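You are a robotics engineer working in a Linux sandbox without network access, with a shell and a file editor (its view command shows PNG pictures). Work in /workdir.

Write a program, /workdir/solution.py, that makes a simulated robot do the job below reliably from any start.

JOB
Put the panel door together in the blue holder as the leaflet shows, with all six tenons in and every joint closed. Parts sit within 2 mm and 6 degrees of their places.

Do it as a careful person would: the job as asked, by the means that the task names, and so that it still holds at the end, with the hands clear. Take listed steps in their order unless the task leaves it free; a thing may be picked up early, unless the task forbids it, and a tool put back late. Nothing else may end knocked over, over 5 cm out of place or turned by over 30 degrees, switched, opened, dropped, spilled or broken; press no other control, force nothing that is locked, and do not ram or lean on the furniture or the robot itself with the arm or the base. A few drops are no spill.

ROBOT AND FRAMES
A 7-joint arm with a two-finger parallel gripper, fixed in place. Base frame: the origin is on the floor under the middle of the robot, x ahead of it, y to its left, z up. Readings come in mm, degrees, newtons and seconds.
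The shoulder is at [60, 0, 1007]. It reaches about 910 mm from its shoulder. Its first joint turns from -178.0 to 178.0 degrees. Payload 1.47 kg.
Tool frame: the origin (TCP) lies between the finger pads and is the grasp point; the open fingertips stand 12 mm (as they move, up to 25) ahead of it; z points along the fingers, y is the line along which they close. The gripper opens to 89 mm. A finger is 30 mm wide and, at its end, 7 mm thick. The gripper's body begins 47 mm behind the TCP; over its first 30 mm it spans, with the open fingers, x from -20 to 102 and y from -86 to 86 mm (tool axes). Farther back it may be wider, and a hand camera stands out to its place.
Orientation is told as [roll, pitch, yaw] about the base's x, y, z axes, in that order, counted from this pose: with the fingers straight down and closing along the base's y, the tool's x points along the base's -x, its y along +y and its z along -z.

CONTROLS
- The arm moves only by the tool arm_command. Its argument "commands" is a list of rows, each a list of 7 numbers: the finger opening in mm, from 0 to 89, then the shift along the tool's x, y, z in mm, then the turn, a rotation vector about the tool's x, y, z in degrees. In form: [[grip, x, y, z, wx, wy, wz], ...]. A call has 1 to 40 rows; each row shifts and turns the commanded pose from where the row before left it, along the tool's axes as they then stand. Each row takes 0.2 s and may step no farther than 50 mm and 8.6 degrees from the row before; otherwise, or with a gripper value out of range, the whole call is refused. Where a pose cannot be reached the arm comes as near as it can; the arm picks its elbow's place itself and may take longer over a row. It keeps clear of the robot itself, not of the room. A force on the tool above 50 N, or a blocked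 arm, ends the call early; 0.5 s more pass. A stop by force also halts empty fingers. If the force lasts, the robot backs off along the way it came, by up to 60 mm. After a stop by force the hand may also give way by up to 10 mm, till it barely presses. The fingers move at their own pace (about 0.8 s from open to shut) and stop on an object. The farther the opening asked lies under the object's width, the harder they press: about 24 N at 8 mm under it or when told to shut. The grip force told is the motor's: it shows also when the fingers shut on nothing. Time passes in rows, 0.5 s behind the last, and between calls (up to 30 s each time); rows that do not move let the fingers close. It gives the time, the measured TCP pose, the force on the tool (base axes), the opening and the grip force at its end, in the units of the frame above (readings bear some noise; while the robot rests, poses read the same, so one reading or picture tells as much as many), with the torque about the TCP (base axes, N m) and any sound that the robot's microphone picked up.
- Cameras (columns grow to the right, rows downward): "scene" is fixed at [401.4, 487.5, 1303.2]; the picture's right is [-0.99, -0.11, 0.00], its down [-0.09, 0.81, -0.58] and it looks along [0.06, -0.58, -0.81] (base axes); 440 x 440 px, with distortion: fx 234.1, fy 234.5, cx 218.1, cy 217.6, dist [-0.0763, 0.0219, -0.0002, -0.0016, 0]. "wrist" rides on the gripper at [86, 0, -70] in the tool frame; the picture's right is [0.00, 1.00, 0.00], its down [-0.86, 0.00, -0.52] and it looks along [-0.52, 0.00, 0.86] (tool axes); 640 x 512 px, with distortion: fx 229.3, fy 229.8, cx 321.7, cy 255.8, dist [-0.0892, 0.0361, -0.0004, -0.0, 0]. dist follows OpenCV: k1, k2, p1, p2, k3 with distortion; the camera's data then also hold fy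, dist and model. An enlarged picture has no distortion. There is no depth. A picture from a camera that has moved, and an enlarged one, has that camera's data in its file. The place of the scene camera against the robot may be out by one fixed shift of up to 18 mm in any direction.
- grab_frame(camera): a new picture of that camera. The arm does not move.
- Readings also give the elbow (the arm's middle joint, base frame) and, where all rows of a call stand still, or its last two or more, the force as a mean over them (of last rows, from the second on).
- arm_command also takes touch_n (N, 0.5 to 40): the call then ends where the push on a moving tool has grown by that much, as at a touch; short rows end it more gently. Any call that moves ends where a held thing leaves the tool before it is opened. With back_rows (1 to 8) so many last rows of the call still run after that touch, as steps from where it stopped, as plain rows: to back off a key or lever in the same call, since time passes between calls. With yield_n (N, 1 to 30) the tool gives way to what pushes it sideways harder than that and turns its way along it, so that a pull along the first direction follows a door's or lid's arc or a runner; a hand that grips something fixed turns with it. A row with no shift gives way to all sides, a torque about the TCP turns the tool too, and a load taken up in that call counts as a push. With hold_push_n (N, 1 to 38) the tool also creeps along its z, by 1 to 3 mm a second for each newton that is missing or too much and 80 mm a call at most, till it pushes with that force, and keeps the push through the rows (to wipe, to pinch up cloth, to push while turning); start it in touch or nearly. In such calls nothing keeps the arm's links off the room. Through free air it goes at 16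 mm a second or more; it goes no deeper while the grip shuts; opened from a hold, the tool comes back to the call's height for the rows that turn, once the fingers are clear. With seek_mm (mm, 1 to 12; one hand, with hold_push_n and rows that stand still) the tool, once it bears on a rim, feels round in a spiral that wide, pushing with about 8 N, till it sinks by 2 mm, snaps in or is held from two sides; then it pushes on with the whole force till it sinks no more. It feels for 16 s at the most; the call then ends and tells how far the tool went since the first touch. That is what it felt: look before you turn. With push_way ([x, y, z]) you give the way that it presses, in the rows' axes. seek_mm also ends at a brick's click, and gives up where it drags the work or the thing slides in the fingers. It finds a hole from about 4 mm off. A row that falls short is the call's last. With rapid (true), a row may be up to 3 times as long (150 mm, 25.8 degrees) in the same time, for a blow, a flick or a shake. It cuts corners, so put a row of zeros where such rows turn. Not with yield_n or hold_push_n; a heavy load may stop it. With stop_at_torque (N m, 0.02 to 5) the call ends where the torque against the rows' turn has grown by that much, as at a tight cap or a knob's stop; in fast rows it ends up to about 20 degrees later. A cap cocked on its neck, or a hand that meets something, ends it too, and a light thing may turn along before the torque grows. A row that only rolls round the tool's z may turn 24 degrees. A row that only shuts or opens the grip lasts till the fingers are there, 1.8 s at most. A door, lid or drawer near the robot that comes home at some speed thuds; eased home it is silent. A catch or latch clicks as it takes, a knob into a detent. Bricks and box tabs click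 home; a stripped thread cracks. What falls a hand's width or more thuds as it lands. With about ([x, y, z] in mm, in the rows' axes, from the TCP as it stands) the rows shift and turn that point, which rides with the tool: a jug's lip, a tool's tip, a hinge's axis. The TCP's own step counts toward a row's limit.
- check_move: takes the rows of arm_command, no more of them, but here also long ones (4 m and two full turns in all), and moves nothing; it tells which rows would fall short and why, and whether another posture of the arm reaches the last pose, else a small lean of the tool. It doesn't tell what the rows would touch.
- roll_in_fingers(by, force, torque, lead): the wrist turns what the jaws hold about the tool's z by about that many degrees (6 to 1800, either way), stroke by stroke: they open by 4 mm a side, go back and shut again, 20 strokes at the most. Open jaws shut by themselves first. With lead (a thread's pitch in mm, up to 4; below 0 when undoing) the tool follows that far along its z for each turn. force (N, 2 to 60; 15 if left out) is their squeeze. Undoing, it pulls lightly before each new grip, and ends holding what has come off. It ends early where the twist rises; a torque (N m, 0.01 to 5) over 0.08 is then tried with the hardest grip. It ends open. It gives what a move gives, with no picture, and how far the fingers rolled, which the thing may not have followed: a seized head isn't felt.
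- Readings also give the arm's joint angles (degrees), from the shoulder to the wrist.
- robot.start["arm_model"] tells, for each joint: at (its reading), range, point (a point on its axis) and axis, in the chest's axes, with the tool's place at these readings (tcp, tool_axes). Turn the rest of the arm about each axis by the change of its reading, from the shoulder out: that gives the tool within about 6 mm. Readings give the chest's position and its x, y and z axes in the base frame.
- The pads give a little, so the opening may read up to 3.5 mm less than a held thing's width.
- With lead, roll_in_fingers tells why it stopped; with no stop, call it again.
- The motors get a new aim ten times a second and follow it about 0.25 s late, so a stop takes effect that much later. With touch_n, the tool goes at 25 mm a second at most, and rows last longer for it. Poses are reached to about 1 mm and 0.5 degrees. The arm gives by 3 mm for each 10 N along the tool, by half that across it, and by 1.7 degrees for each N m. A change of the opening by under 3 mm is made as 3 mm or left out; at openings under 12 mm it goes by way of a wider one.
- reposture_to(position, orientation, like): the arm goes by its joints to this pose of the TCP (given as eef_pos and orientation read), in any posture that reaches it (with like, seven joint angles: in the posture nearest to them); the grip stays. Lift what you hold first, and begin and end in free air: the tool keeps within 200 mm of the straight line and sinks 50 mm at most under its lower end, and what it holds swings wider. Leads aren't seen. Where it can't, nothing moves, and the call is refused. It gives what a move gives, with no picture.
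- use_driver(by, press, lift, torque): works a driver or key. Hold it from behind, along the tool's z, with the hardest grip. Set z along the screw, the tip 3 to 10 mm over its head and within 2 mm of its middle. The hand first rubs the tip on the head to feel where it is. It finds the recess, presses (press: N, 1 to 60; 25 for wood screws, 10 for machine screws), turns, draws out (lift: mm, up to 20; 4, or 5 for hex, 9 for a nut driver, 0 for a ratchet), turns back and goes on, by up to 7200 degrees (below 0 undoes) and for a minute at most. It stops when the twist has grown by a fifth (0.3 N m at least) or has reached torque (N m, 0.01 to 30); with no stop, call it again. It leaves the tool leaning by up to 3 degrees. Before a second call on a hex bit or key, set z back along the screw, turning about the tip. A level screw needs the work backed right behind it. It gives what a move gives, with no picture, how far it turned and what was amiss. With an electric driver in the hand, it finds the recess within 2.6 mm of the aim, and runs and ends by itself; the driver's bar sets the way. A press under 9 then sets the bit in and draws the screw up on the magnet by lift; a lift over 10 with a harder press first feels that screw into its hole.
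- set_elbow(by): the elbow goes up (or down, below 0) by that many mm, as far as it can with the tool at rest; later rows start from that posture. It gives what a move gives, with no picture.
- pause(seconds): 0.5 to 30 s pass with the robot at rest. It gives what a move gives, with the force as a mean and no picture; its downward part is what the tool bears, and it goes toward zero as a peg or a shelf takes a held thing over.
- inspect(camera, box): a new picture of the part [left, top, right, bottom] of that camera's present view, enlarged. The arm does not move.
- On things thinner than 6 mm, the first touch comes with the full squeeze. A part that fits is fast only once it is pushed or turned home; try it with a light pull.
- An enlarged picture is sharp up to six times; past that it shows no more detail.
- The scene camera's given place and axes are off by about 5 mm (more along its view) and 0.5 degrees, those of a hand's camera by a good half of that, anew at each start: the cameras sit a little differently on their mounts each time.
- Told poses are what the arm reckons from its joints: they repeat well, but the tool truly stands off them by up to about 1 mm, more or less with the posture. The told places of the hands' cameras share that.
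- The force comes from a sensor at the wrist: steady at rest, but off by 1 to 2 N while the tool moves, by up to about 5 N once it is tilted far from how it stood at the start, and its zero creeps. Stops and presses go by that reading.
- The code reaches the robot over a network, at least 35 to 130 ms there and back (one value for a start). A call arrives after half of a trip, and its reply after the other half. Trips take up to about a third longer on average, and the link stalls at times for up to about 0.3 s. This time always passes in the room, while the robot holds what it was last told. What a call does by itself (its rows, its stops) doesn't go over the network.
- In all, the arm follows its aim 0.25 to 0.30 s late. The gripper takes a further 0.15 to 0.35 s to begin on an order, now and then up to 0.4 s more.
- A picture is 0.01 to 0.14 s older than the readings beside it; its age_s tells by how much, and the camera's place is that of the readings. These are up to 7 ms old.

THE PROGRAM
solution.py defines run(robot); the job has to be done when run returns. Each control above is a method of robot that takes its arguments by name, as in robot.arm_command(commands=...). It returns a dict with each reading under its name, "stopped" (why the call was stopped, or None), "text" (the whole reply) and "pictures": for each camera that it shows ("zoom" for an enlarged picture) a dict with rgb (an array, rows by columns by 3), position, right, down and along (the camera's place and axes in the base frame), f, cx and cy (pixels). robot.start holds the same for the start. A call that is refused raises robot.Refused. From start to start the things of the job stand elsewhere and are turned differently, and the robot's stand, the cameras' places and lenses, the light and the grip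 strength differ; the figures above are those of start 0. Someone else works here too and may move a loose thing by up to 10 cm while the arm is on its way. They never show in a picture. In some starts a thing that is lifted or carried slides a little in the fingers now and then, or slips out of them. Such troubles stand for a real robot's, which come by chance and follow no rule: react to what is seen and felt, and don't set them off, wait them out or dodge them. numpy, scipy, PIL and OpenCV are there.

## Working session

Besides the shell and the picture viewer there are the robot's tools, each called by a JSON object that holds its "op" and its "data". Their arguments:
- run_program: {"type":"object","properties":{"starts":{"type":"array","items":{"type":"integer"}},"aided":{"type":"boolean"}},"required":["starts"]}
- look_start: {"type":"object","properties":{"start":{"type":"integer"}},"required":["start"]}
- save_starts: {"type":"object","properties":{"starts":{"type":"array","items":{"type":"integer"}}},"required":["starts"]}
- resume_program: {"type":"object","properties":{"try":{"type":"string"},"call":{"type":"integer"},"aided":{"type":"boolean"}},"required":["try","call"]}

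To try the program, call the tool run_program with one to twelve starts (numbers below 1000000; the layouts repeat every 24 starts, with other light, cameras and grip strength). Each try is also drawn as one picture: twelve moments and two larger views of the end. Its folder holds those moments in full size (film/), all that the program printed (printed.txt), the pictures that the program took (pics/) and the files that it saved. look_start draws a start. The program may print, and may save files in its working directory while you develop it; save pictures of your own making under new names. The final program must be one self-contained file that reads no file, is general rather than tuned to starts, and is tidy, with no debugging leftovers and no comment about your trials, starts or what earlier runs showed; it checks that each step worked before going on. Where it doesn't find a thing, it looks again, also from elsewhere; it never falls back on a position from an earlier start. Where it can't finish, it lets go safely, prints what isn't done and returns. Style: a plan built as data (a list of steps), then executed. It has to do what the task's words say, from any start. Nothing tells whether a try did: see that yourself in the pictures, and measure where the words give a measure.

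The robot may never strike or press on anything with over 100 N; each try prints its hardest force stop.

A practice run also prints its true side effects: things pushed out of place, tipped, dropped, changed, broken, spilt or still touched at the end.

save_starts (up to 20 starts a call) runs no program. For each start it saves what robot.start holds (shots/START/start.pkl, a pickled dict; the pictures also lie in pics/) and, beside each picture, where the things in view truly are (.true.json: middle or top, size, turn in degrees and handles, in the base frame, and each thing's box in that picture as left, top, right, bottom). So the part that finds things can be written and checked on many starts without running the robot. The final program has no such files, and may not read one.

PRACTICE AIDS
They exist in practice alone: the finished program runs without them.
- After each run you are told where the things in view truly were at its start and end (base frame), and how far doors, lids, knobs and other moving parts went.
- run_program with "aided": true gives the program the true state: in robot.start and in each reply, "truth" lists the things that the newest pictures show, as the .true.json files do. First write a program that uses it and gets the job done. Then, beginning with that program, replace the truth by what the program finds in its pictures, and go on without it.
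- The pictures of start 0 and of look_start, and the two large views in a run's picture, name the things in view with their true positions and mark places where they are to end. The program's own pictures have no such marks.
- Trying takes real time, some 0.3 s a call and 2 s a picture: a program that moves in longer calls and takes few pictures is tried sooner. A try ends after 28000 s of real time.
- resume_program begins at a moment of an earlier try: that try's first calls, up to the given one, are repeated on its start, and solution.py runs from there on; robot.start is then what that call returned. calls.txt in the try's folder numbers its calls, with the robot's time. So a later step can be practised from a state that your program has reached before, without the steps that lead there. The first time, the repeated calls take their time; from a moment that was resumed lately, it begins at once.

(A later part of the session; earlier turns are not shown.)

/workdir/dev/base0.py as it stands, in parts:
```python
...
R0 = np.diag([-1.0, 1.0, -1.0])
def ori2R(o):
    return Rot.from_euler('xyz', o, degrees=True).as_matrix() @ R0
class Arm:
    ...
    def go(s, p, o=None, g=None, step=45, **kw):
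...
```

View /workdir/runs/004_start2/pics/004_wrist.png

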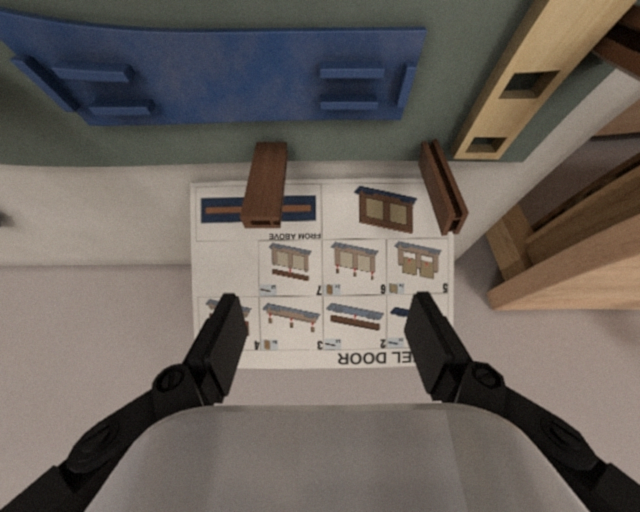

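View /workdir/runs/004_start2/pics/008_wrist.png

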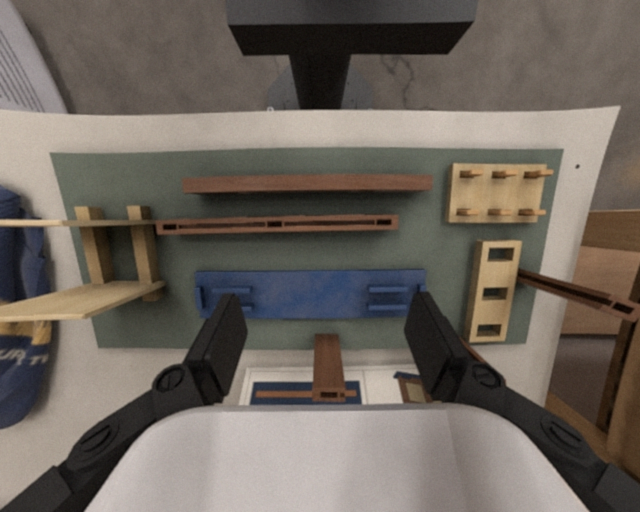

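View /workdir/runs/004_start2/film.png

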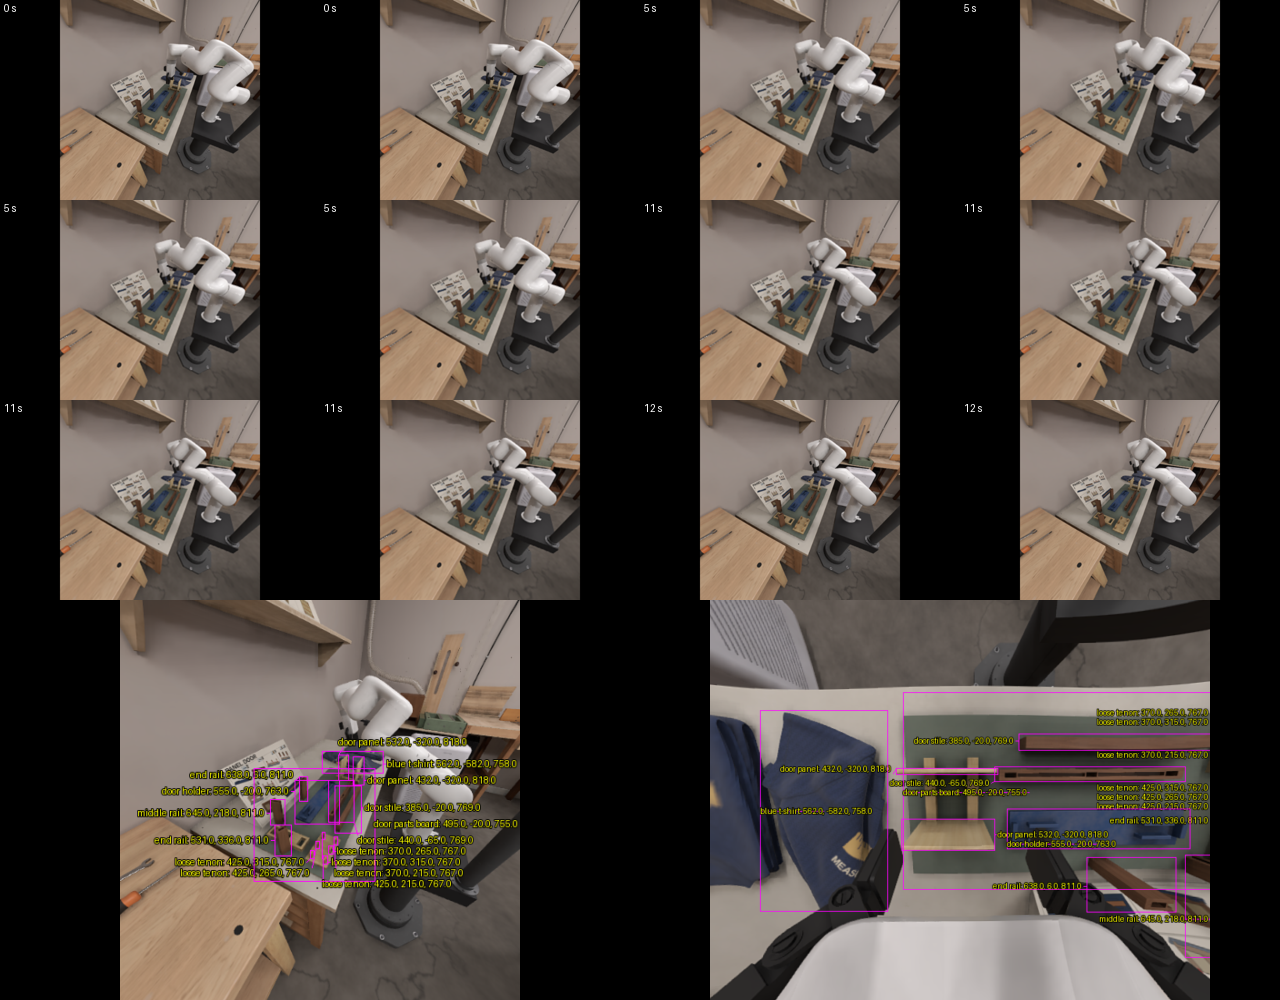

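```bash
cd /workdir; cat dev/base0.py > solution.py; cat >> solution.py <<'E'
def run(robot):
    a=Arm(robot)
    l=a.go([480,71,1080],[0,-30,0])
    l=a.go([640,71,1080],[0,-50,0])
    robot.grab_frame(camera='wrist')
    for b in ([130,20,510,300],[130,20,330,170],[310,20,510,170],[130,140,330,290],[310,140,510,290]):
        g=robot.inspect(camera='wrist',box=b)
    l=a.go([500,0,1000],[0,0,0])
    l=a.go([480,-20,900],[0,10,0])
    robot.grab_frame(camera='wrist')
    l=a.go([600,-160,880],[0,0,0])
    robot.grab_frame(camera='wrist')
    l=a.go([600,-160,1000],[0,0,0])
    l=a.go([450,260,1000],[0,0,0])
    l=a.go([450,265,900],[0,0,0])
    robot.grab_frame(camera='wrist')
E
```

```text
(no output)
```

{"op": "run_program", "data": {"starts": [2]}}

```text
start 2: the program ran to its end; ended at 16 s after 17 calls; force stops 0; side effects: none; picture: runs/005_start2/film.png
truly, at the start (base frame, mm): door stile middle [440.0, -65.0, 769.0], turned -90.0 degrees; door stile middle [385.0, -20.0, 769.0], turned -90.0 degrees; end rail middle [638.0, 6.0, 811.0], turned 88.0 degrees; middle rail middle [645.0, 218.0, 811.0], turned 13.0 degrees; end rail middle [531.0, 336.0, 811.0], turned -112.0 degrees; loose tenon middle [370.0, 315.0, 767.0], turned -90.0 degrees; loose tenon middle [370.0, 265.0, 767.0], turned -90.0 degrees; loose tenon middle [370.0, 215.0, 767.0], turned -90.0 degrees; loose tenon middle [425.0, 315.0, 767.0], turned -90.0 degrees; loose tenon middle [425.0, 265.0, 767.0], turned -90.0 degrees; loose tenon middle [425.0, 215.0, 767.0], turned -90.0 degrees; door panel middle [432.0, -320.0, 818.0], turned -90.0 degrees; door panel middle [532.0, -320.0, 818.0], turned -90.0 degrees; door parts board middle [495.0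, -20.0, 755.0], turned -90.0 degrees; door holder middle [555.0, -20.0, 763.0], turned -90.0 degrees; door leaflet middle [793.0, 71.0, 873.0], turned -90.0 degrees
truly, at the end (base frame, mm): door stile middle [440.0, -65.0, 769.0], turned -90.0 degrees; door stile middle [385.0, -20.0, 769.0], turned -90.0 degrees; end rail middle [638.0, 6.0, 811.0], turned 88.0 degrees; middle rail middle [645.0, 218.0, 811.0], turned 13.0 degrees; end rail middle [531.0, 336.0, 811.0], turned -112.0 degrees; loose tenon middle [370.0, 315.0, 767.0], turned -90.0 degrees; loose tenon middle [370.0, 265.0, 767.0], turned -90.0 degrees; loose tenon middle [370.0, 215.0, 767.0], turned -90.0 degrees; loose tenon middle [425.0, 315.0, 767.0], turned -90.0 degrees; loose tenon middle [425.0, 265.0, 767.0], turned -90.0 degrees; loose tenon middle [425.0, 215.0, 767.0], turned -90.0 degrees; door panel middle [432.0, -320.0, 818.0], turned -90.0 degrees; door panel middle [532.0, -320.0, 818.0], turned -90.0 degrees; door parts board middle [495.0, -20.0, 755.0], turned -90.0 degrees; door holder middle [555.0, -20.0, 763.0], turned -90.0 degrees; door leaflet middle [793.0, 71.0, 873.0], turned -90.0 degrees
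go [ 480.   71. 1080.] -> [479.4, 71.0, 1080.3] [-0.2, -29.9, 0.0] F [0.2, -0.2, 0.2] gap 88.8 None t 1.4 0.64 [102.7, 77.5, -131.9, 132.8, 69.8, 86.3, 140.9]
go [ 640.   71. 1080.] -> [639.8, 71.0, 1079.7] [0.1, -49.7, -0.2] F [0.6, -0.2, 0.0] gap 88.8 None t 2.9 0.62 [87.7, 77.3, -113.9, 122.1, 98.8, 64.4, 136.2]
go [ 500.    0. 1000.] -> [500.0, 0.5, 1000.1] [0.2, -0.3, 0.0] F [0.0, 0.4, -0.1] gap 88.8 None t 5.5 0.87 [77.7, 64.2, -113.5, 114.0, 57.0, 98.5, 135.7]
go [480. -20. 900.] -> [479.5, -19.8, 899.3] [0.0, 9.8, 0.1] F [0.0, 0.2, 0.1] gap 88.8 None t 6.8 0.73 [73.0, 68.3, -101.3, 118.6, 58.4, 95.7, 132.1]
go [ 600. -160.  880.] -> [599.8, -159.6, 879.2] [0.0, 0.2, 0.2] F [0.0, 0.3, 0.1] gap 88.8 None t 8.5 0.74 [41.4, 66.8, -88.3, 96.8, 66.9, 85.9, 125.6]
go [ 600. -160. 1000.] -> [599.8, -159.3, 1000.4] [-0.2, 0.0, 0.1] F [0.1, 0.2, 0.0] gap 88.8 None t 9.9 0.6 [38.6, 59.6, -96.6, 85.2, 59.9, 98.0, 129.3]
go [ 450.  260. 1000.] -> [449.7, 259.4, 999.5] [-0.1, 0.0, 0.1] F [-0.1, 0.1, -0.1] gap 88.8 None t 13.3 1.75 [101.3, 74.1, -115.4, 106.9, 66.2, 108.3, 166.7]
go [450. 265. 900.] -> [449.5, 265.7, 899.9] [-0.1, 0.0, 0.1] F [-0.1, 0.0, 0.1] gap 88.8 None t 15.4 1.5 [104.9, 81.9, -106.3, 116.2, 75.2, 100.8, 166.0]
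```

```bash
cd /workdir; ls runs/005_start2/pics | grep png; python3 -c "
import cv2,glob,numpy as np
fs=sorted(glob.glob('runs/005_start2/pics/*zoom.png'))
ims=[cv2.imread(f)[::-1,::-1] for f in fs]
print([i.shape for i in ims])
cv2.imwrite('pics/leaf0.png',ims[0])
cv2.imwrite('pics/leaf1.png',np.vstack([np.hstack([ims[4],ims[3]]),np.hstack([ims[2],ims[1]])]))
"
```

```text
000_scene.png
000_wrist.png
003_wrist.png
004_zoom.png
005_zoom.png
006_zoom.png
007_zoom.png
008_zoom.png
012_wrist.png
014_wrist.png
019_wrist.png
[(512, 640, 3), (512, 640, 3), (512, 640, 3), (512, 640, 3), (512, 640, 3)]
```

View /workdir/pics/leaf1.png

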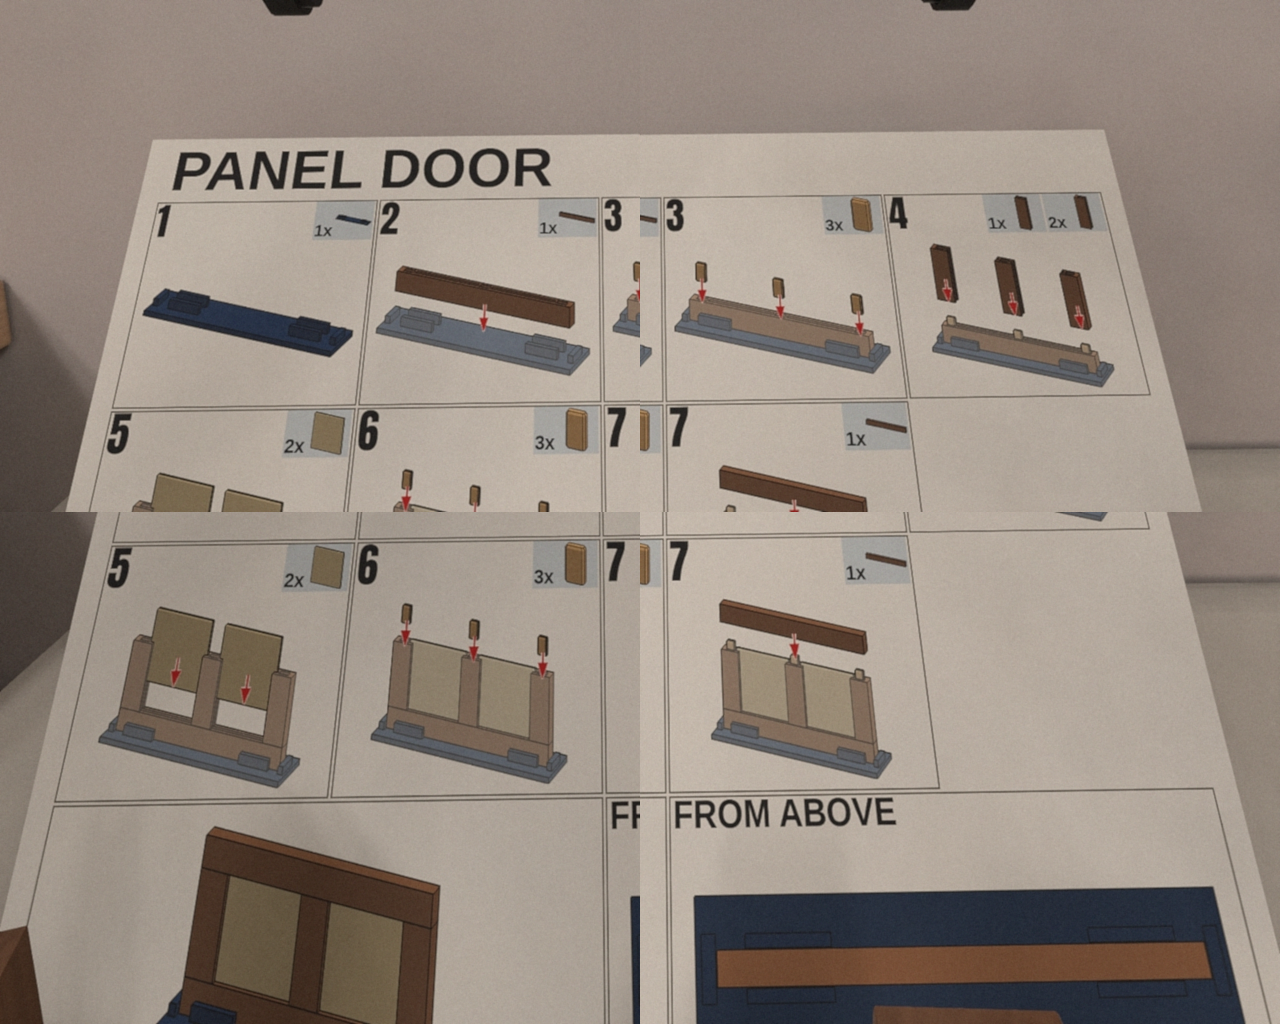

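View /workdir/runs/005_start2/pics/012_wrist.png

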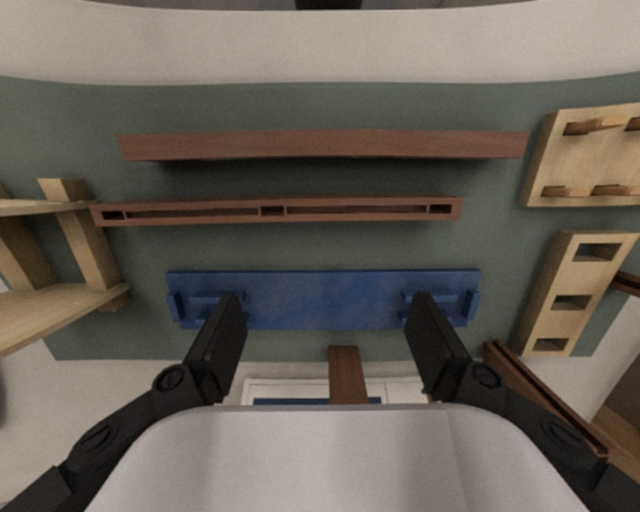

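View /workdir/runs/005_start2/pics/014_wrist.png

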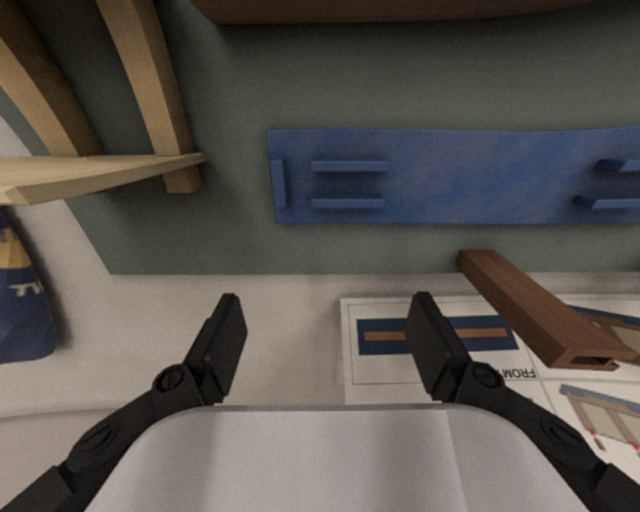

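View /workdir/runs/005_start2/pics/019_wrist.png

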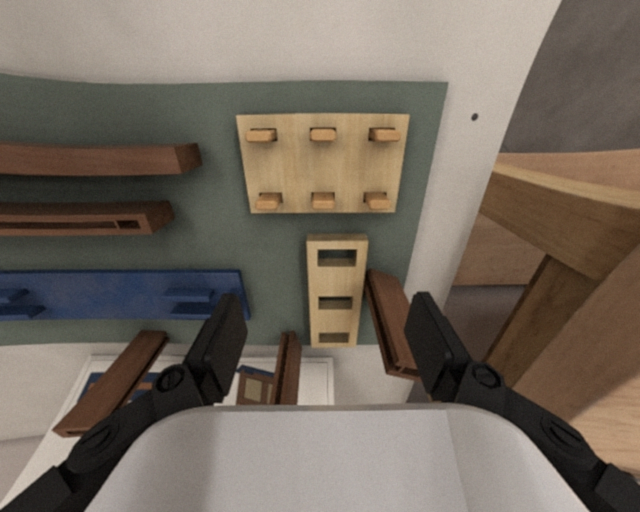

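```bash
cd /workdir; cat >> dev/base0.py <<'E'
import cv2
def proj(pic,P):
    P=np.atleast_2d(P)-pic['position']
    x=P@pic['right']/(P@pic['along']); y=P@pic['down']/(P@pic['along'])
    if 'dist' in pic:
        k1,k2,p1,p2,k3=pic['dist']; r2=x*x+y*y; s=1+k1*r2+k2*r2*r2+k3*r2**3
        x,y=x*s+2*p1*x*y+p2*(r2+2*x*x), y*s+p1*(r2+2*y*y)+2*p2*x*y
    return np.c_[pic['cx']+pic['f']*x, pic['cy']+pic.get('fy',pic['f'])*y]
def wristcam(a):
    w=a.r.start['pictures']['wrist']; Rs=ori2R(a.r.start['orientation']); ps=np.array(a.r.start['eef_pos'])
    R=ori2R(a.last['orientation']); p=np.array(a.last['eef_pos'])
    d=dict(w); M=R@Rs.T
    d['position']=p+M@(w['position']-ps)
    for k in ('right','down','along'): d[k]=M@w[k]
    return d
def zoom(a,P,k=6):
    u,v=proj(wristcam(a),P)[0]; w,h=320/k,256/k
    return a.r.inspect(camera='wrist',box=[int(u-w),int(v-h),int(u+w),int(v+h)])['pictures']['zoom']
E
cat dev/base0.py > solution.py; cat >> solution.py <<'E'
def run(robot):
    a=Arm(robot)
    out={}
    def over(name,P,h,pitch=15,k=6,yaw=0):
        R=ori2R([0,pitch,yaw]); cam=np.array(P)+[0,0,h]
        p=cam-R@[86,0,-70]
        a.go([*a.p[:2],max(a.p[2],960)]); a.go([*p[:2],max(p[2],960)],R); a.go(p,R); robot.pause(seconds=0.5)
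        out[name]=zoom(a,P,k)
    over('stile_end',[440,85,789],130,k=5)
    over('stile_mid',[440,-65,789],130,k=5)
    over('holder_end',[555,130,765],160,k=3)
    over('tenon',[425,265,785],130,k=5)
    out['tenon_side']=zoom(a,[370,265,775],6)
    out['rack']=zoom(a,[495,275,771],4)
    over('endrail',[531,336,874],130,k=4)
    over('midrail',[645,218,874],130,k=4)
    over('panel',[432,-320,887],130,k=2.5)
    out['panel_corner']=zoom(a,[432,-259,887],6)
    out['panel2']=zoom(a,[532,-320,800],3)
    pickle.dump(out,open('geo.pkl','wb'))
E
```

```text
(no output)
```

{"op": "run_program", "data": {"starts": [2], "aided": true}}

```text
start 2: the program ran to its end; ended at 38 s after 39 calls; force stops 0; side effects: none; picture: runs/006_start2/film.png
truly, at the start (base frame, mm): door stile middle [440.0, -65.0, 769.0], turned -90.0 degrees; door stile middle [385.0, -20.0, 769.0], turned -90.0 degrees; end rail middle [638.0, 6.0, 811.0], turned 88.0 degrees; middle rail middle [645.0, 218.0, 811.0], turned 13.0 degrees; end rail middle [531.0, 336.0, 811.0], turned -112.0 degrees; loose tenon middle [370.0, 315.0, 767.0], turned -90.0 degrees; loose tenon middle [370.0, 265.0, 767.0], turned -90.0 degrees; loose tenon middle [370.0, 215.0, 767.0], turned -90.0 degrees; loose tenon middle [425.0, 315.0, 767.0], turned -90.0 degrees; loose tenon middle [425.0, 265.0, 767.0], turned -90.0 degrees; loose tenon middle [425.0, 215.0, 767.0], turned -90.0 degrees; door panel middle [432.0, -320.0, 818.0], turned -90.0 degrees; door panel middle [532.0, -320.0, 818.0], turned -90.0 degrees; door parts board middle [495.0, -20.0, 755.0], turned -90.0 degrees; door holder middle [555.0, -20.0, 763.0], turned -90.0 degrees; door leaflet middle [793.0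, 71.0, 873.0], turned -90.0 degrees
truly, at the end (base frame, mm): door stile middle [440.0, -65.0, 769.0], turned -90.0 degrees; door stile middle [385.0, -20.0, 769.0], turned -90.0 degrees; end rail middle [638.0, 6.0, 811.0], turned 88.0 degrees; middle rail middle [645.0, 218.0, 811.0], turned 13.0 degrees; end rail middle [531.0, 336.0, 811.0], turned -112.0 degrees; loose tenon middle [370.0, 315.0, 767.0], turned -90.0 degrees; loose tenon middle [370.0, 265.0, 767.0], turned -90.0 degrees; loose tenon middle [370.0, 215.0, 767.0], turned -90.0 degrees; loose tenon middle [425.0, 315.0, 767.0], turned -90.0 degrees; loose tenon middle [425.0, 265.0, 767.0], turned -90.0 degrees; loose tenon middle [425.0, 215.0, 767.0], turned -90.0 degrees; door panel middle [432.0, -320.0, 818.0], turned -90.0 degrees; door panel middle [532.0, -320.0, 818.0], turned -90.0 degrees; blue t-shirt middle [562.0, -582.0, 758.0], its own corners (two of the hem, then the upper outer ends) [[412.0, -697.0, 742.0], [495.0, -571.0, 765.0], [445.0, -644.0, 746.0], [324.0, -617.0, 747.0]], the middle of its top edge [426.0, -455.0, 742.0], 25% lying open; door holder middle [555.0, -20.0, 763.0], turned -90.0 degrees; door parts board middle [495.0, -20.0, 755.0], turned -90.0 degrees
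47.5, 101.5, 133.5]
go [619.9522879 130.        960.       ] -> [619.4, 130.1, 960.4] [-0.3, 15.0, -0.1] F [-0.1, 0.2, -0.1] gap 88.8 None t 12.8 1.4 [49.3, 62.9, -84.8, 62.8, 59.3, 112.3, 164.9]
go [619.9522879  130.         835.12675428] -> [620.1, 130.4, 835.1] [-0.1, 14.9, -0.1] F [0.2, 0.2, -0.4] gap 88.8 None t 14.0 0.73 [54.4, 71.9, -80.7, 75.6, 65.2, 100.0, 160.9]
go [619.9522879 130.        960.       ] -> [619.5, 129.9, 960.7] [-0.2, 14.8, -0.1] F [0.0, 0.5, 0.0] gap 88.8 None t 16.5 0.91 [49.5, 62.8, -85.0, 63.2, 59.4, 112.1, 164.7]
go [489.9522879 265.        960.       ] -> [490.0, 264.6, 960.7] [-0.2, 14.7, -0.2] F [-0.5, 0.4, 0.1] gap 88.8 None t 18.1 1.29 [84.7, 60.7, -94.6, 89.1, 58.7, 109.0, 173.0]
go [489.9522879  265.         825.12675428] -> [489.9, 265.0, 825.4] [-0.1, 15.0, -0.1] F [0.1, 0.3, -0.3] gap 88.8 None t 19.4 0.83 [86.1, 70.8, -85.8, 99.0, 68.6, 97.8, 169.0]
go [489.9522879 265.        960.       ] -> [490.0, 264.5, 960.4] [-0.1, 14.7, -0.1] F [-0.1, 0.3, 0.1] gap 88.8 None t 22.0 0.77 [84.6, 61.3, -95.1, 89.0, 59.3, 109.5, 172.7]
go [595.9522879 336.        960.       ] -> [537.0, 297.1, 959.9] [-0.2, 14.8, 0.1] F [-0.1, 0.5, -0.1] gap 88.8 None t 23.2 0.78 [67.5, 82.2, -114.9, 69.8, 89.5, 130.7, 175.2]
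go [595.9522879  336.         914.12675428] -> [536.6, 297.2, 914.2] [0.0, 14.9, 0.1] F [-0.2, 0.1, 0.0] gap 88.8 None t 24.2 0.53 [70.6, 86.1, -111.7, 75.5, 89.8, 126.7, 173.6]
go [595.9522879 336.        960.       ] -> [536.9, 296.8, 960.0] [-0.1, 14.8, 0.1] F [0.0, 0.5, -0.4] gap 88.8 None t 26.5 0.52 [67.8, 81.7, -114.1, 69.9, 88.7, 130.2, 175.2]
go [709.9522879 218.        960.       ] -> [644.7, 185.2, 959.2] [0.0, 15.0, 0.3] F [0.0, 0.4, -0.1] gap 88.8 None t 27.9 0.72 [38.4, 74.8, -104.5, 40.2, 89.7, 125.8, 175.6]
go [709.9522879  218.         914.12675428] -> [644.8, 183.9, 914.2] [0.0, 14.8, 0.1] F [0.2, 0.1, 0.1] gap 88.8 None t 29.0 0.93 [44.3, 79.6, -103.5, 50.8, 87.9, 121.7, 171.2]
go [709.9522879 218.        960.       ] -> [645.0, 184.0, 959.8] [-0.1, 14.9, 0.1] F [0.1, 0.2, -0.1] gap 88.8 None t 31.2 0.56 [38.8, 73.9, -101.9, 40.5, 86.8, 124.7, 175.5]
go [ 496.9522879 -320.         960.       ] -> [434.2, -353.3, 959.4] [-0.1, 14.8, 0.1] F [-0.1, 0.3, 0.0] gap 88.8 None t 35.3 1.89 [13.6, 80.1, -109.3, 88.4, 64.4, 111.5, 96.2]
go [ 496.9522879  -320.          927.12675428] -> [434.3, -354.1, 926.1] [-0.1, 14.8, 0.1] F [-0.1, 0.2, 0.0] gap 88.8 None t 36.9 1.11 [15.2, 82.4, -106.5, 91.8, 66.2, 108.3, 96.3]
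```

```bash
cd /workdir; ls runs/006_start2; python3 -c "
import cv2,pickle,numpy as np
o=pickle.load(open('runs/006_start2/geo.pkl','rb'))
for k,v in o.items(): print(k,v['position'],v['f'],v['cx'],v['cy'],v['along'],v['rgb'].shape)
g=lambda k:(255*(o[k]['rgb'][:,:,::-1]/255.)**0.7).astype(np.uint8)
cv2.imwrite('pics/a.png',np.vstack([np.hstack([g('stile_end'),g('stile_mid')]),np.hstack([g('holder_end'),g('tenon')])]))
cv2.imwrite('pics/b.png',np.vstack([np.hstack([g('tenon_side'),g('rack')]),np.hstack([g('endrail'),g('midrail')])]))
"
```

```text
calls.txt
film
film.png
geo.pkl
pics
printed.txt
solution.py
stile_end [440.2  85.1 919.1] 1106.6 318.3 592.7 [ 0.2805 -0.0015 -0.9598] (512, 640, 3)
stile_mid [440.  -64.2 919.2] 1115.6 328.5 593.0 [ 0.2808 -0.002  -0.9597] (512, 640, 3)
holder_end [555.  130.9 925.6] 654.6 325.1 460.3 [ 0.2805 -0.0018 -0.9598] (512, 640, 3)
tenon [424.9 265.7 915.4] 1114.6 323.4 592.8 [ 0.2809 -0.0017 -0.9597] (512, 640, 3)
tenon_side [424.9 265.7 915.4] 1258.1 326.9 1234.9 [ 0.2809 -0.0017 -0.9598] (512, 640, 3)
rack [424.9 265.7 915.4] 892.8 265.8 102.1 [ 0.2808 -0.0016 -0.9598] (512, 640, 3)
endrail [ 471.9  297.  1004.2] 882.7 72.9 126.1 [ 2.811e-01  2.000e-04 -9.597e-01] (512, 640, 3)
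midrail [ 580.2  184.6 1004.3] 883.3 104.7 94.0 [ 2.813e-01 -1.000e-04 -9.596e-01] (512, 640, 3)
panel [ 369.6 -354.1 1016.2] 543.7 181.8 160.5 [ 2.813e-01  1.000e-04 -9.597e-01] (512, 640, 3)
panel_corner [ 369.6 -354.1 1016.2] 1266.2 -534.3 42.1 [ 0.2813  0.     -0.9597] (512, 640, 3)
panel2 [ 369.6 -354.1 1016.2] 651.0 229.7 2.1 [ 0.2813  0.     -0.9597] (512, 640, 3)
```

View /workdir/pics/a.png

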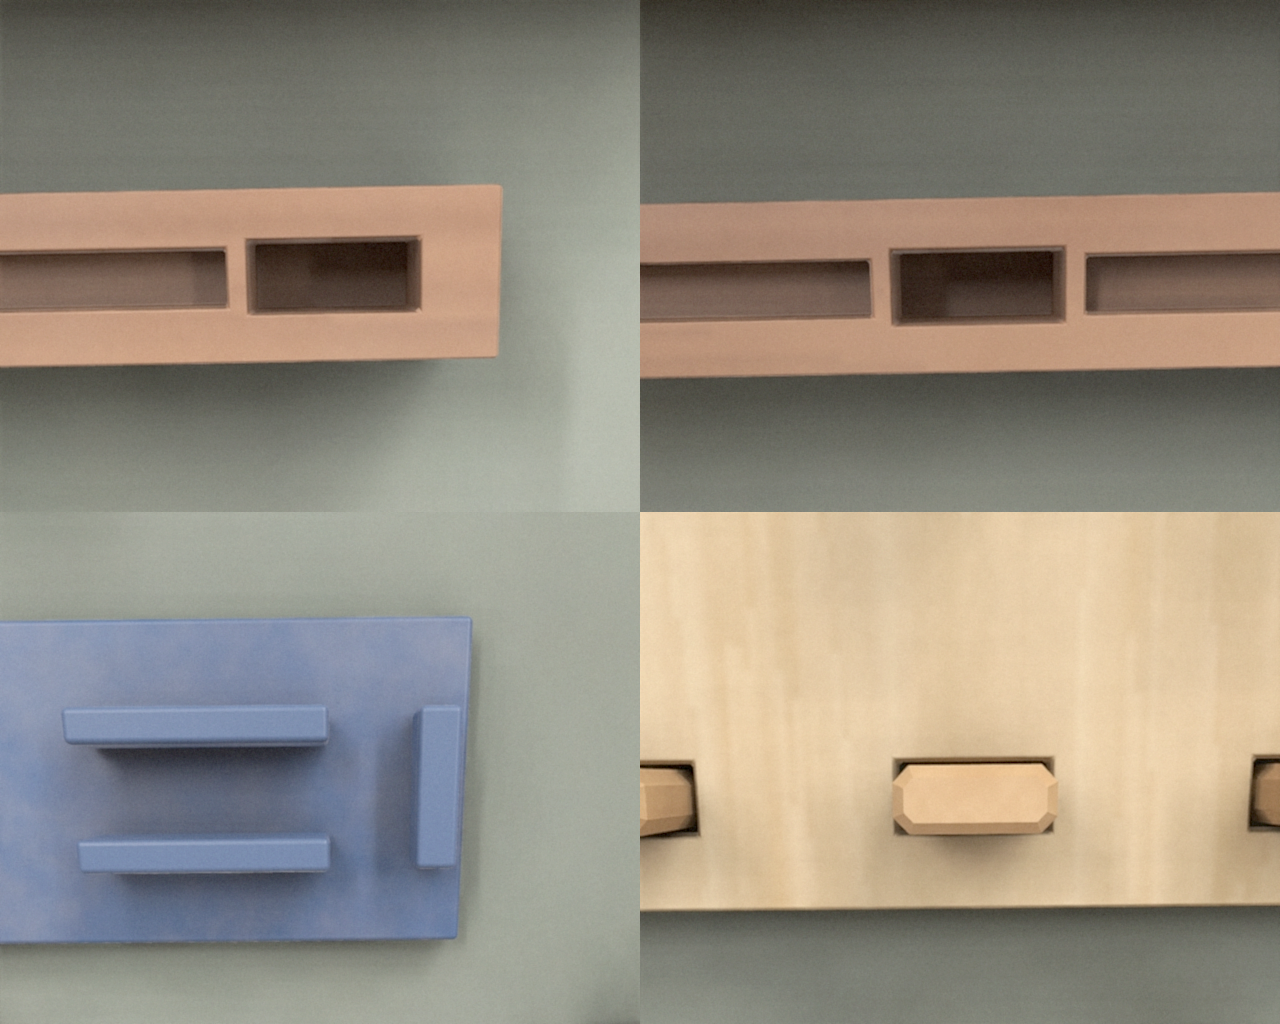

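View /workdir/pics/b.png

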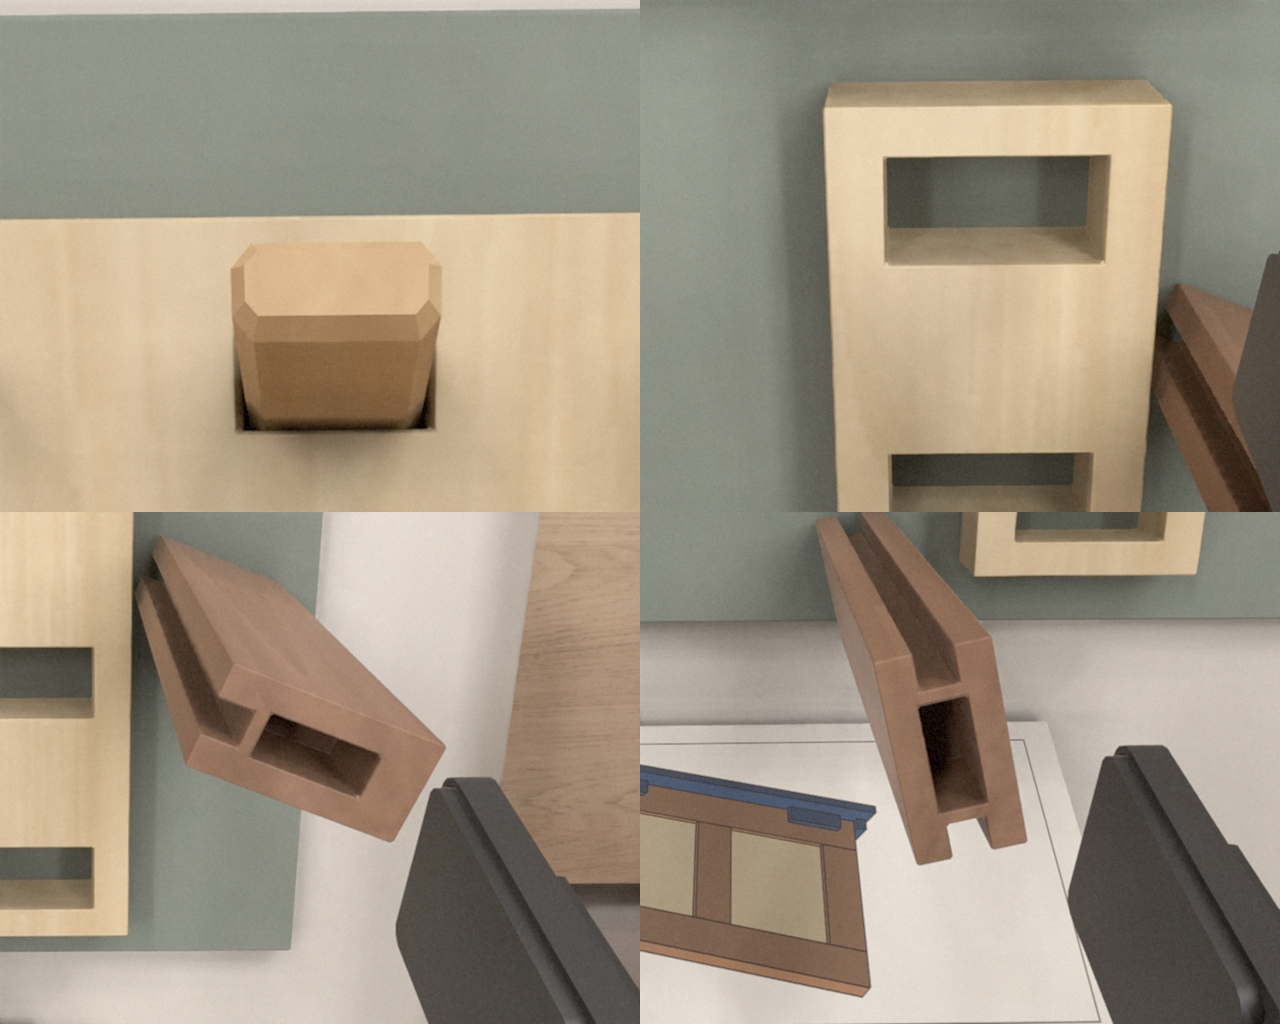

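```bash
cd /workdir; cat > dev/kin0.py <<'E'
class Kin:
    def __init__(s,start):
        m=start['arm_model']; A=np.array(start['chest axes']).T; c=np.array(start['chest position'])
        s.q0=np.radians(m['at']); s.lim=np.radians(m['range'])
        s.pt=np.array(m['point'])@A.T+c; s.ax=np.array(m['axis'])@A.T; s.ax/=np.linalg.norm(s.ax,axis=1)[:,None]
        s.p0=A@m['tcp']+c; s.R0=A@np.array(m['tool_axes']).T
    def fk(s,q):
        R=np.eye(3); t=np.zeros(3); pts=[];axs=[]
        for i in range(7):
            pts.append(R@s.pt[i]+t); axs.append(R@s.ax[i])
            Q=cv2.Rodrigues(s.ax[i]*(q[i]-s.q0[i]))[0]
            t=t+R@(s.pt[i]-Q@s.pt[i]); R=R@Q
        return R@s.p0+t,R@s.R0,np.array(pts),np.array(axs)
    def ik(s,p,R,q=None):
        if q is None:
            az=np.arctan2(p[1],p[0]-60); 
            q=np.array([az,0.4,0,1.6,0,1.2,0.])
            _,Rc,_,axs=s.fk(q); x=Rc.T@R[:,0]; q[6]=np.arctan2(x[1],x[0])
        q=q.copy()
        for it in range(100):
            pc,Rc,pts,axs=s.fk(q)
            e=np.r_[(p-pc)/300,cv2.Rodrigues(R@Rc.T)[0].ravel()]
            J=np.vstack([np.cross(axs,pc-pts).T/300,axs.T])
            Ji=J.T@np.linalg.inv(J@J.T+1e-4*np.eye(6))
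            z=np.zeros(7); z[2]=-0.3*q[2]*(it<40)
            d=Ji@e+(np.eye(7)-Ji@J)@z
            q=np.clip(q+d*min(1,0.4/np.abs(d).max()),s.lim[:,0],s.lim[:,1])
            if it>40 and np.linalg.norm(e)<1e-4: break
        return q,np.linalg.norm(e)
def R2ori(R): return Rot.from_matrix(R@R0).as_euler('xyz',degrees=True)
E
cat dev/base0.py dev/kin0.py > solution.py; cat >> solution.py <<'E'
def run(robot):
    a=Arm(robot); k=Kin(robot.start)
    out=[]
    R=ori2R([0,15,180]); p=np.array([480,0,1080.])
    q,e=k.ik(p,R); print(np.degrees(q).round(),e)
    if a.p[2]<1050: a.go([*a.p[:2],1060])
    l=robot.reposture_to(position=list(map(float,p)),orientation=list(map(float,R2ori(R))),like=list(map(float,np.degrees(q))))
    print(l['text']); a.p,a.R=p,R; a.last=l
    def look(p,o):
        a.go(p,o); g=robot.grab_frame(camera='wrist'); out.append((g['pictures']['wrist'],a.last['eef_pos'],a.last['orientation'],g.get('truth')))
    look([480,0,1080],[0,15,180])
    tr={t['name']:t for t in out[0][3]}
    b=np.array(tr['door holder']['centre'])-[60,0,0]
    look([b[0]-60,b[1]-220,1030],[0,15,180])
    look([b[0]-40,b[1],1030],[0,25,180])
    look([b[0]-130,b[1]+250,1030],[0,20,180])
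    look([b[0]-20,b[1]+250,1030],[0,40,180])
    look([b[0]-100,b[1]+400,1030],[0,35,200])
    pickle.dump(out,open('survey.pkl','wb'))
E
```

```text
(no output)
```

{"op": "run_program", "data": {"starts": [1,7], "aided": true}}

```text
start 1: the program ran to its end; ended at 15 s after 13 calls; force stops 0; side effects: none; picture: runs/007_start1/film.png
truly, at the start (base frame, mm): door stile middle [610.0, 80.0, 769.0], turned -90.0 degrees; door stile middle [535.0, 80.0, 769.0], turned -90.0 degrees; end rail middle [644.0, 448.0, 811.0], turned -19.0 degrees; middle rail middle [750.0, 438.0, 811.0], turned -78.0 degrees; end rail middle [870.0, 351.0, 793.0], turned -5.0 degrees; loose tenon middle [520.0, 415.0, 767.0], turned -90.0 degrees; loose tenon middle [520.0, 365.0, 767.0], turned -90.0 degrees; loose tenon middle [520.0, 315.0, 767.0], turned -90.0 degrees; loose tenon middle [575.0, 415.0, 767.0], turned -90.0 degrees; loose tenon middle [575.0, 365.0, 767.0], turned -90.0 degrees; loose tenon middle [575.0, 315.0, 767.0], turned -90.0 degrees; door panel middle [582.0, -220.0, 818.0], turned -90.0 degrees; door panel middle [682.0, -220.0, 818.0], turned -90.0 degrees; door parts board middle [645.0, 80.0, 755.0], turned -90.0 degrees; door holder middle [705.0, 80.0, 763.0], turned -90.0 degrees
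truly, at the end (base frame, mm): door stile middle [610.0, 80.0, 769.0], turned -90.0 degrees; door stile middle [535.0, 80.0, 769.0], turned -90.0 degrees; end rail middle [644.0, 448.0, 811.0], turned -19.0 degrees; middle rail middle [750.0, 438.0, 811.0], turned -78.0 degrees; end rail middle [870.0, 351.0, 793.0], turned -5.0 degrees; loose tenon middle [520.0, 415.0, 767.0], turned -90.0 degrees; loose tenon middle [520.0, 365.0, 767.0], turned -90.0 degrees; loose tenon middle [520.0, 315.0, 767.0], turned -90.0 degrees; loose tenon middle [575.0, 415.0, 767.0], turned -90.0 degrees; loose tenon middle [575.0, 365.0, 767.0], turned -90.0 degrees; loose tenon middle [575.0, 315.0, 767.0], turned -90.0 degrees; door panel middle [582.0, -220.0, 818.0], turned -90.0 degrees; door panel middle [682.0, -220.0, 818.0], turned -90.0 degrees
[  0. -23.   0. 126.  -0.  63.   0.] 7.172340000383028e-15
clock: 3.5
eef_pos: [480.2, -0.5, 1079.5]
orientation: [-0.2, 14.9, 179.6]
force: [0.0, 0.0, 0.5]
ft_torque: [0.01, 0.03, 0.01]
finger_gap: 88.8
grip_force: 0.0
joint angles: [0.3, -23.3, -0.4, 125.8, -0.1, 62.7, 0.4]
elbow: [-7.9, -1.0, 1296.9]
chest position: [0.0, -0.1, 1006.9]
chest axes: [[1.0, 0.0, 0.0], [0.0, 1.0, 0.0], [0.0, 0.0, 1.0]]
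go [ 480.    0. 1080.] -> [479.9, -0.4, 1079.7] [-0.1, 14.9, 179.7] F [0.0, 0.1, 0.1] gap 88.8 None t 4.4 0.65 [0.4, -23.4, -0.4, 125.8, -0.1, 62.6, 0.3]
go [ 585. -140. 1030.] -> [585.4, -139.0, 1030.8] [-0.1, 15.1, 180.0] F [0.1, -0.1, 0.0] gap 88.8 None t 7.0 1.33 [-4.7, 1.6, -11.7, 109.1, 5.6, 55.1, -19.1]
go [ 605.   80. 1030.] -> [605.0, 82.0, 1031.4] [0.3, 25.1, -179.9] F [-0.2, 0.6, 0.0] gap 88.8 None t 8.8 0.92 [6.9, -3.0, 2.8, 118.8, -6.7, 39.7, 14.0]
go [ 515.  330. 1030.] -> [515.4, 329.3, 1029.8] [0.0, 20.1, -179.8] F [-0.1, -0.1, 0.0] gap 88.8 None t 11.5 1.47 [21.3, 4.7, 19.6, 106.6, -17.8, 54.6, 48.9]
go [ 625.  330. 1030.] -> [625.1, 330.5, 1030.0] [0.1, 39.8, -179.6] F [0.2, 0.9, 0.7] gap 88.8 None t 12.9 0.99 [22.6, 14.2, 13.7, 102.2, -43.5, 37.4, 63.6]
go [ 545.  480. 1030.] -> [545.5, 479.6, 1030.2] [0.3, 34.9, -159.9] F [-0.3, -0.2, 0.1] gap 88.8 None t 14.7 1.2 [29.5, 21.0, 22.2, 92.8, -37.3, 41.6, 51.0]

start 7: the program ran to its end; ended at 13 s after 13 calls; force stops 0; side effects: none; picture: runs/007_start7/film.png
truly, at the start (base frame, mm): door stile middle [560.0, 80.0, 769.0], turned -90.0 degrees; door stile middle [485.0, 80.0, 769.0], turned -90.0 degrees; end rail middle [425.0, 498.0, 802.0], turned 64.0 degrees; middle rail middle [712.0, 298.0, 811.0], turned 10.0 degrees; end rail middle [850.0, 340.0, 750.0], turned 77.0 degrees; loose tenon middle [470.0, 415.0, 767.0], turned -90.0 degrees; loose tenon middle [470.0, 365.0, 767.0], turned -90.0 degrees; loose tenon middle [470.0, 315.0, 767.0], turned -90.0 degrees; loose tenon middle [525.0, 415.0, 767.0], turned -90.0 degrees; loose tenon middle [525.0, 365.0, 767.0], turned -90.0 degrees; loose tenon middle [525.0, 315.0, 767.0], turned -90.0 degrees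; door panel middle [532.0, -220.0, 818.0], turned -90.0 degrees; door panel middle [632.0, -220.0, 818.0], turned -90.0 degrees; door parts board middle [595.0, 80.0, 755.0], turned -90.0 degrees; door holder middle [655.0, 80.0, 763.0], turned -90.0 degrees
truly, at the end (base frame, mm): door stile middle [560.0, 80.0, 769.0], turned -90.0 degrees; door stile middle [485.0, 80.0, 769.0], turned -90.0 degrees; end rail middle [425.0, 498.0, 802.0], turned 64.0 degrees; middle rail middle [712.0, 298.0, 811.0], turned 10.0 degrees; end rail middle [850.0, 340.0, 750.0], turned 77.0 degrees; loose tenon middle [470.0, 415.0, 767.0], turned -90.0 degrees; loose tenon middle [470.0, 365.0, 767.0], turned -90.0 degrees; loose tenon middle [525.0, 415.0, 767.0], turned -90.0 degrees; loose tenon middle [525.0, 365.0, 767.0], turned -90.0 degrees; door panel middle [532.0, -220.0, 818.0], turned -90.0 degrees; door panel middle [632.0, -220.0, 818.0], turned -90.0 degrees
[  0. -23.   0. 126.   0.  63.   0.] 6.204502494723534e-15
clock: 3.5
eef_pos: [480.1, 0.2, 1080.1]
orientation: [-0.1, 14.8, 179.9]
force: [-0.7, -0.3, 0.1]
ft_torque: [0.02, -0.09, 0.0]
finger_gap: 88.8
grip_force: 0.1
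joint angles: [0.1, -23.3, -0.2, 125.7, 0.0, 62.8, 0.1]
elbow: [-7.9, 0.1, 1297.1]
chest position: [0.2, -0.0, 1007.1]
chest axes: [[1.0, 0.0, 0.0], [0.0, 1.0, 0.0], [0.0, 0.0, 1.0]]
go [ 480.    0. 1080.] -> [479.9, 0.3, 1080.3] [-0.1, 14.9, -180.0] F [-0.9, -0.1, 0.1] gap 88.8 None t 4.4 0.4 [0.2, -23.3, -0.2, 125.7, 0.0, 62.8, 0.0]
go [ 535. -140. 1030.] -> [535.1, -140.5, 1030.2] [-0.2, 14.7, -180.0] F [-0.3, 0.0, 0.3] gap 88.8 None t 6.0 0.86 [-4.6, -7.5, -13.0, 118.8, 3.6, 54.5, -19.5]
go [ 555.   80. 1030.] -> [555.3, 80.0, 1030.7] [0.1, 25.0, -179.9] F [-1.1, 0.0, 0.3] gap 88.8 None t 7.8 1.01 [3.7, -12.5, 6.5, 128.6, -4.8, 39.3, 13.3]
go [ 465.  330. 1030.] -> [464.3, 330.4, 1030.3] [-0.2, 20.2, 179.8] F [-0.6, 0.1, 0.1] gap 88.8 None t 9.8 1.29 [13.9, -3.0, 29.8, 114.7, -15.3, 54.1, 51.6]
go [ 575.  330. 1030.] -> [574.6, 331.0, 1029.6] [-0.1, 39.8, -180.0] F [-1.6, -0.4, 0.2] gap 88.8 None t 11.3 0.77 [12.8, 7.1, 26.5, 111.2, -46.0, 38.2, 69.1]
go [ 495.  480. 1030.] -> [495.6, 480.4, 1029.5] [0.2, 34.8, -160.0] F [-0.9, -0.3, 0.3] gap 88.8 None t 12.9 0.91 [22.0, 16.2, 33.9, 100.2, -41.8, 42.9, 58.1]
```

```bash
cd /workdir; cat > dev/mont.py <<'E'
import cv2,pickle,numpy as np,sys
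o=pickle.load(open(sys.argv[1],'rb'))
ims=[x[0]['rgb'][:410,:,::-1] for x in o]
cv2.imwrite(sys.argv[2],np.vstack([np.hstack(ims[i:i+2]) for i in range(0,6,2)]))
E
python3 dev/mont.py runs/007_start1/survey.pkl pics/a.png; python3 dev/mont.py runs/007_start7/survey.pkl pics/b.png
```

```text
(no output)
```

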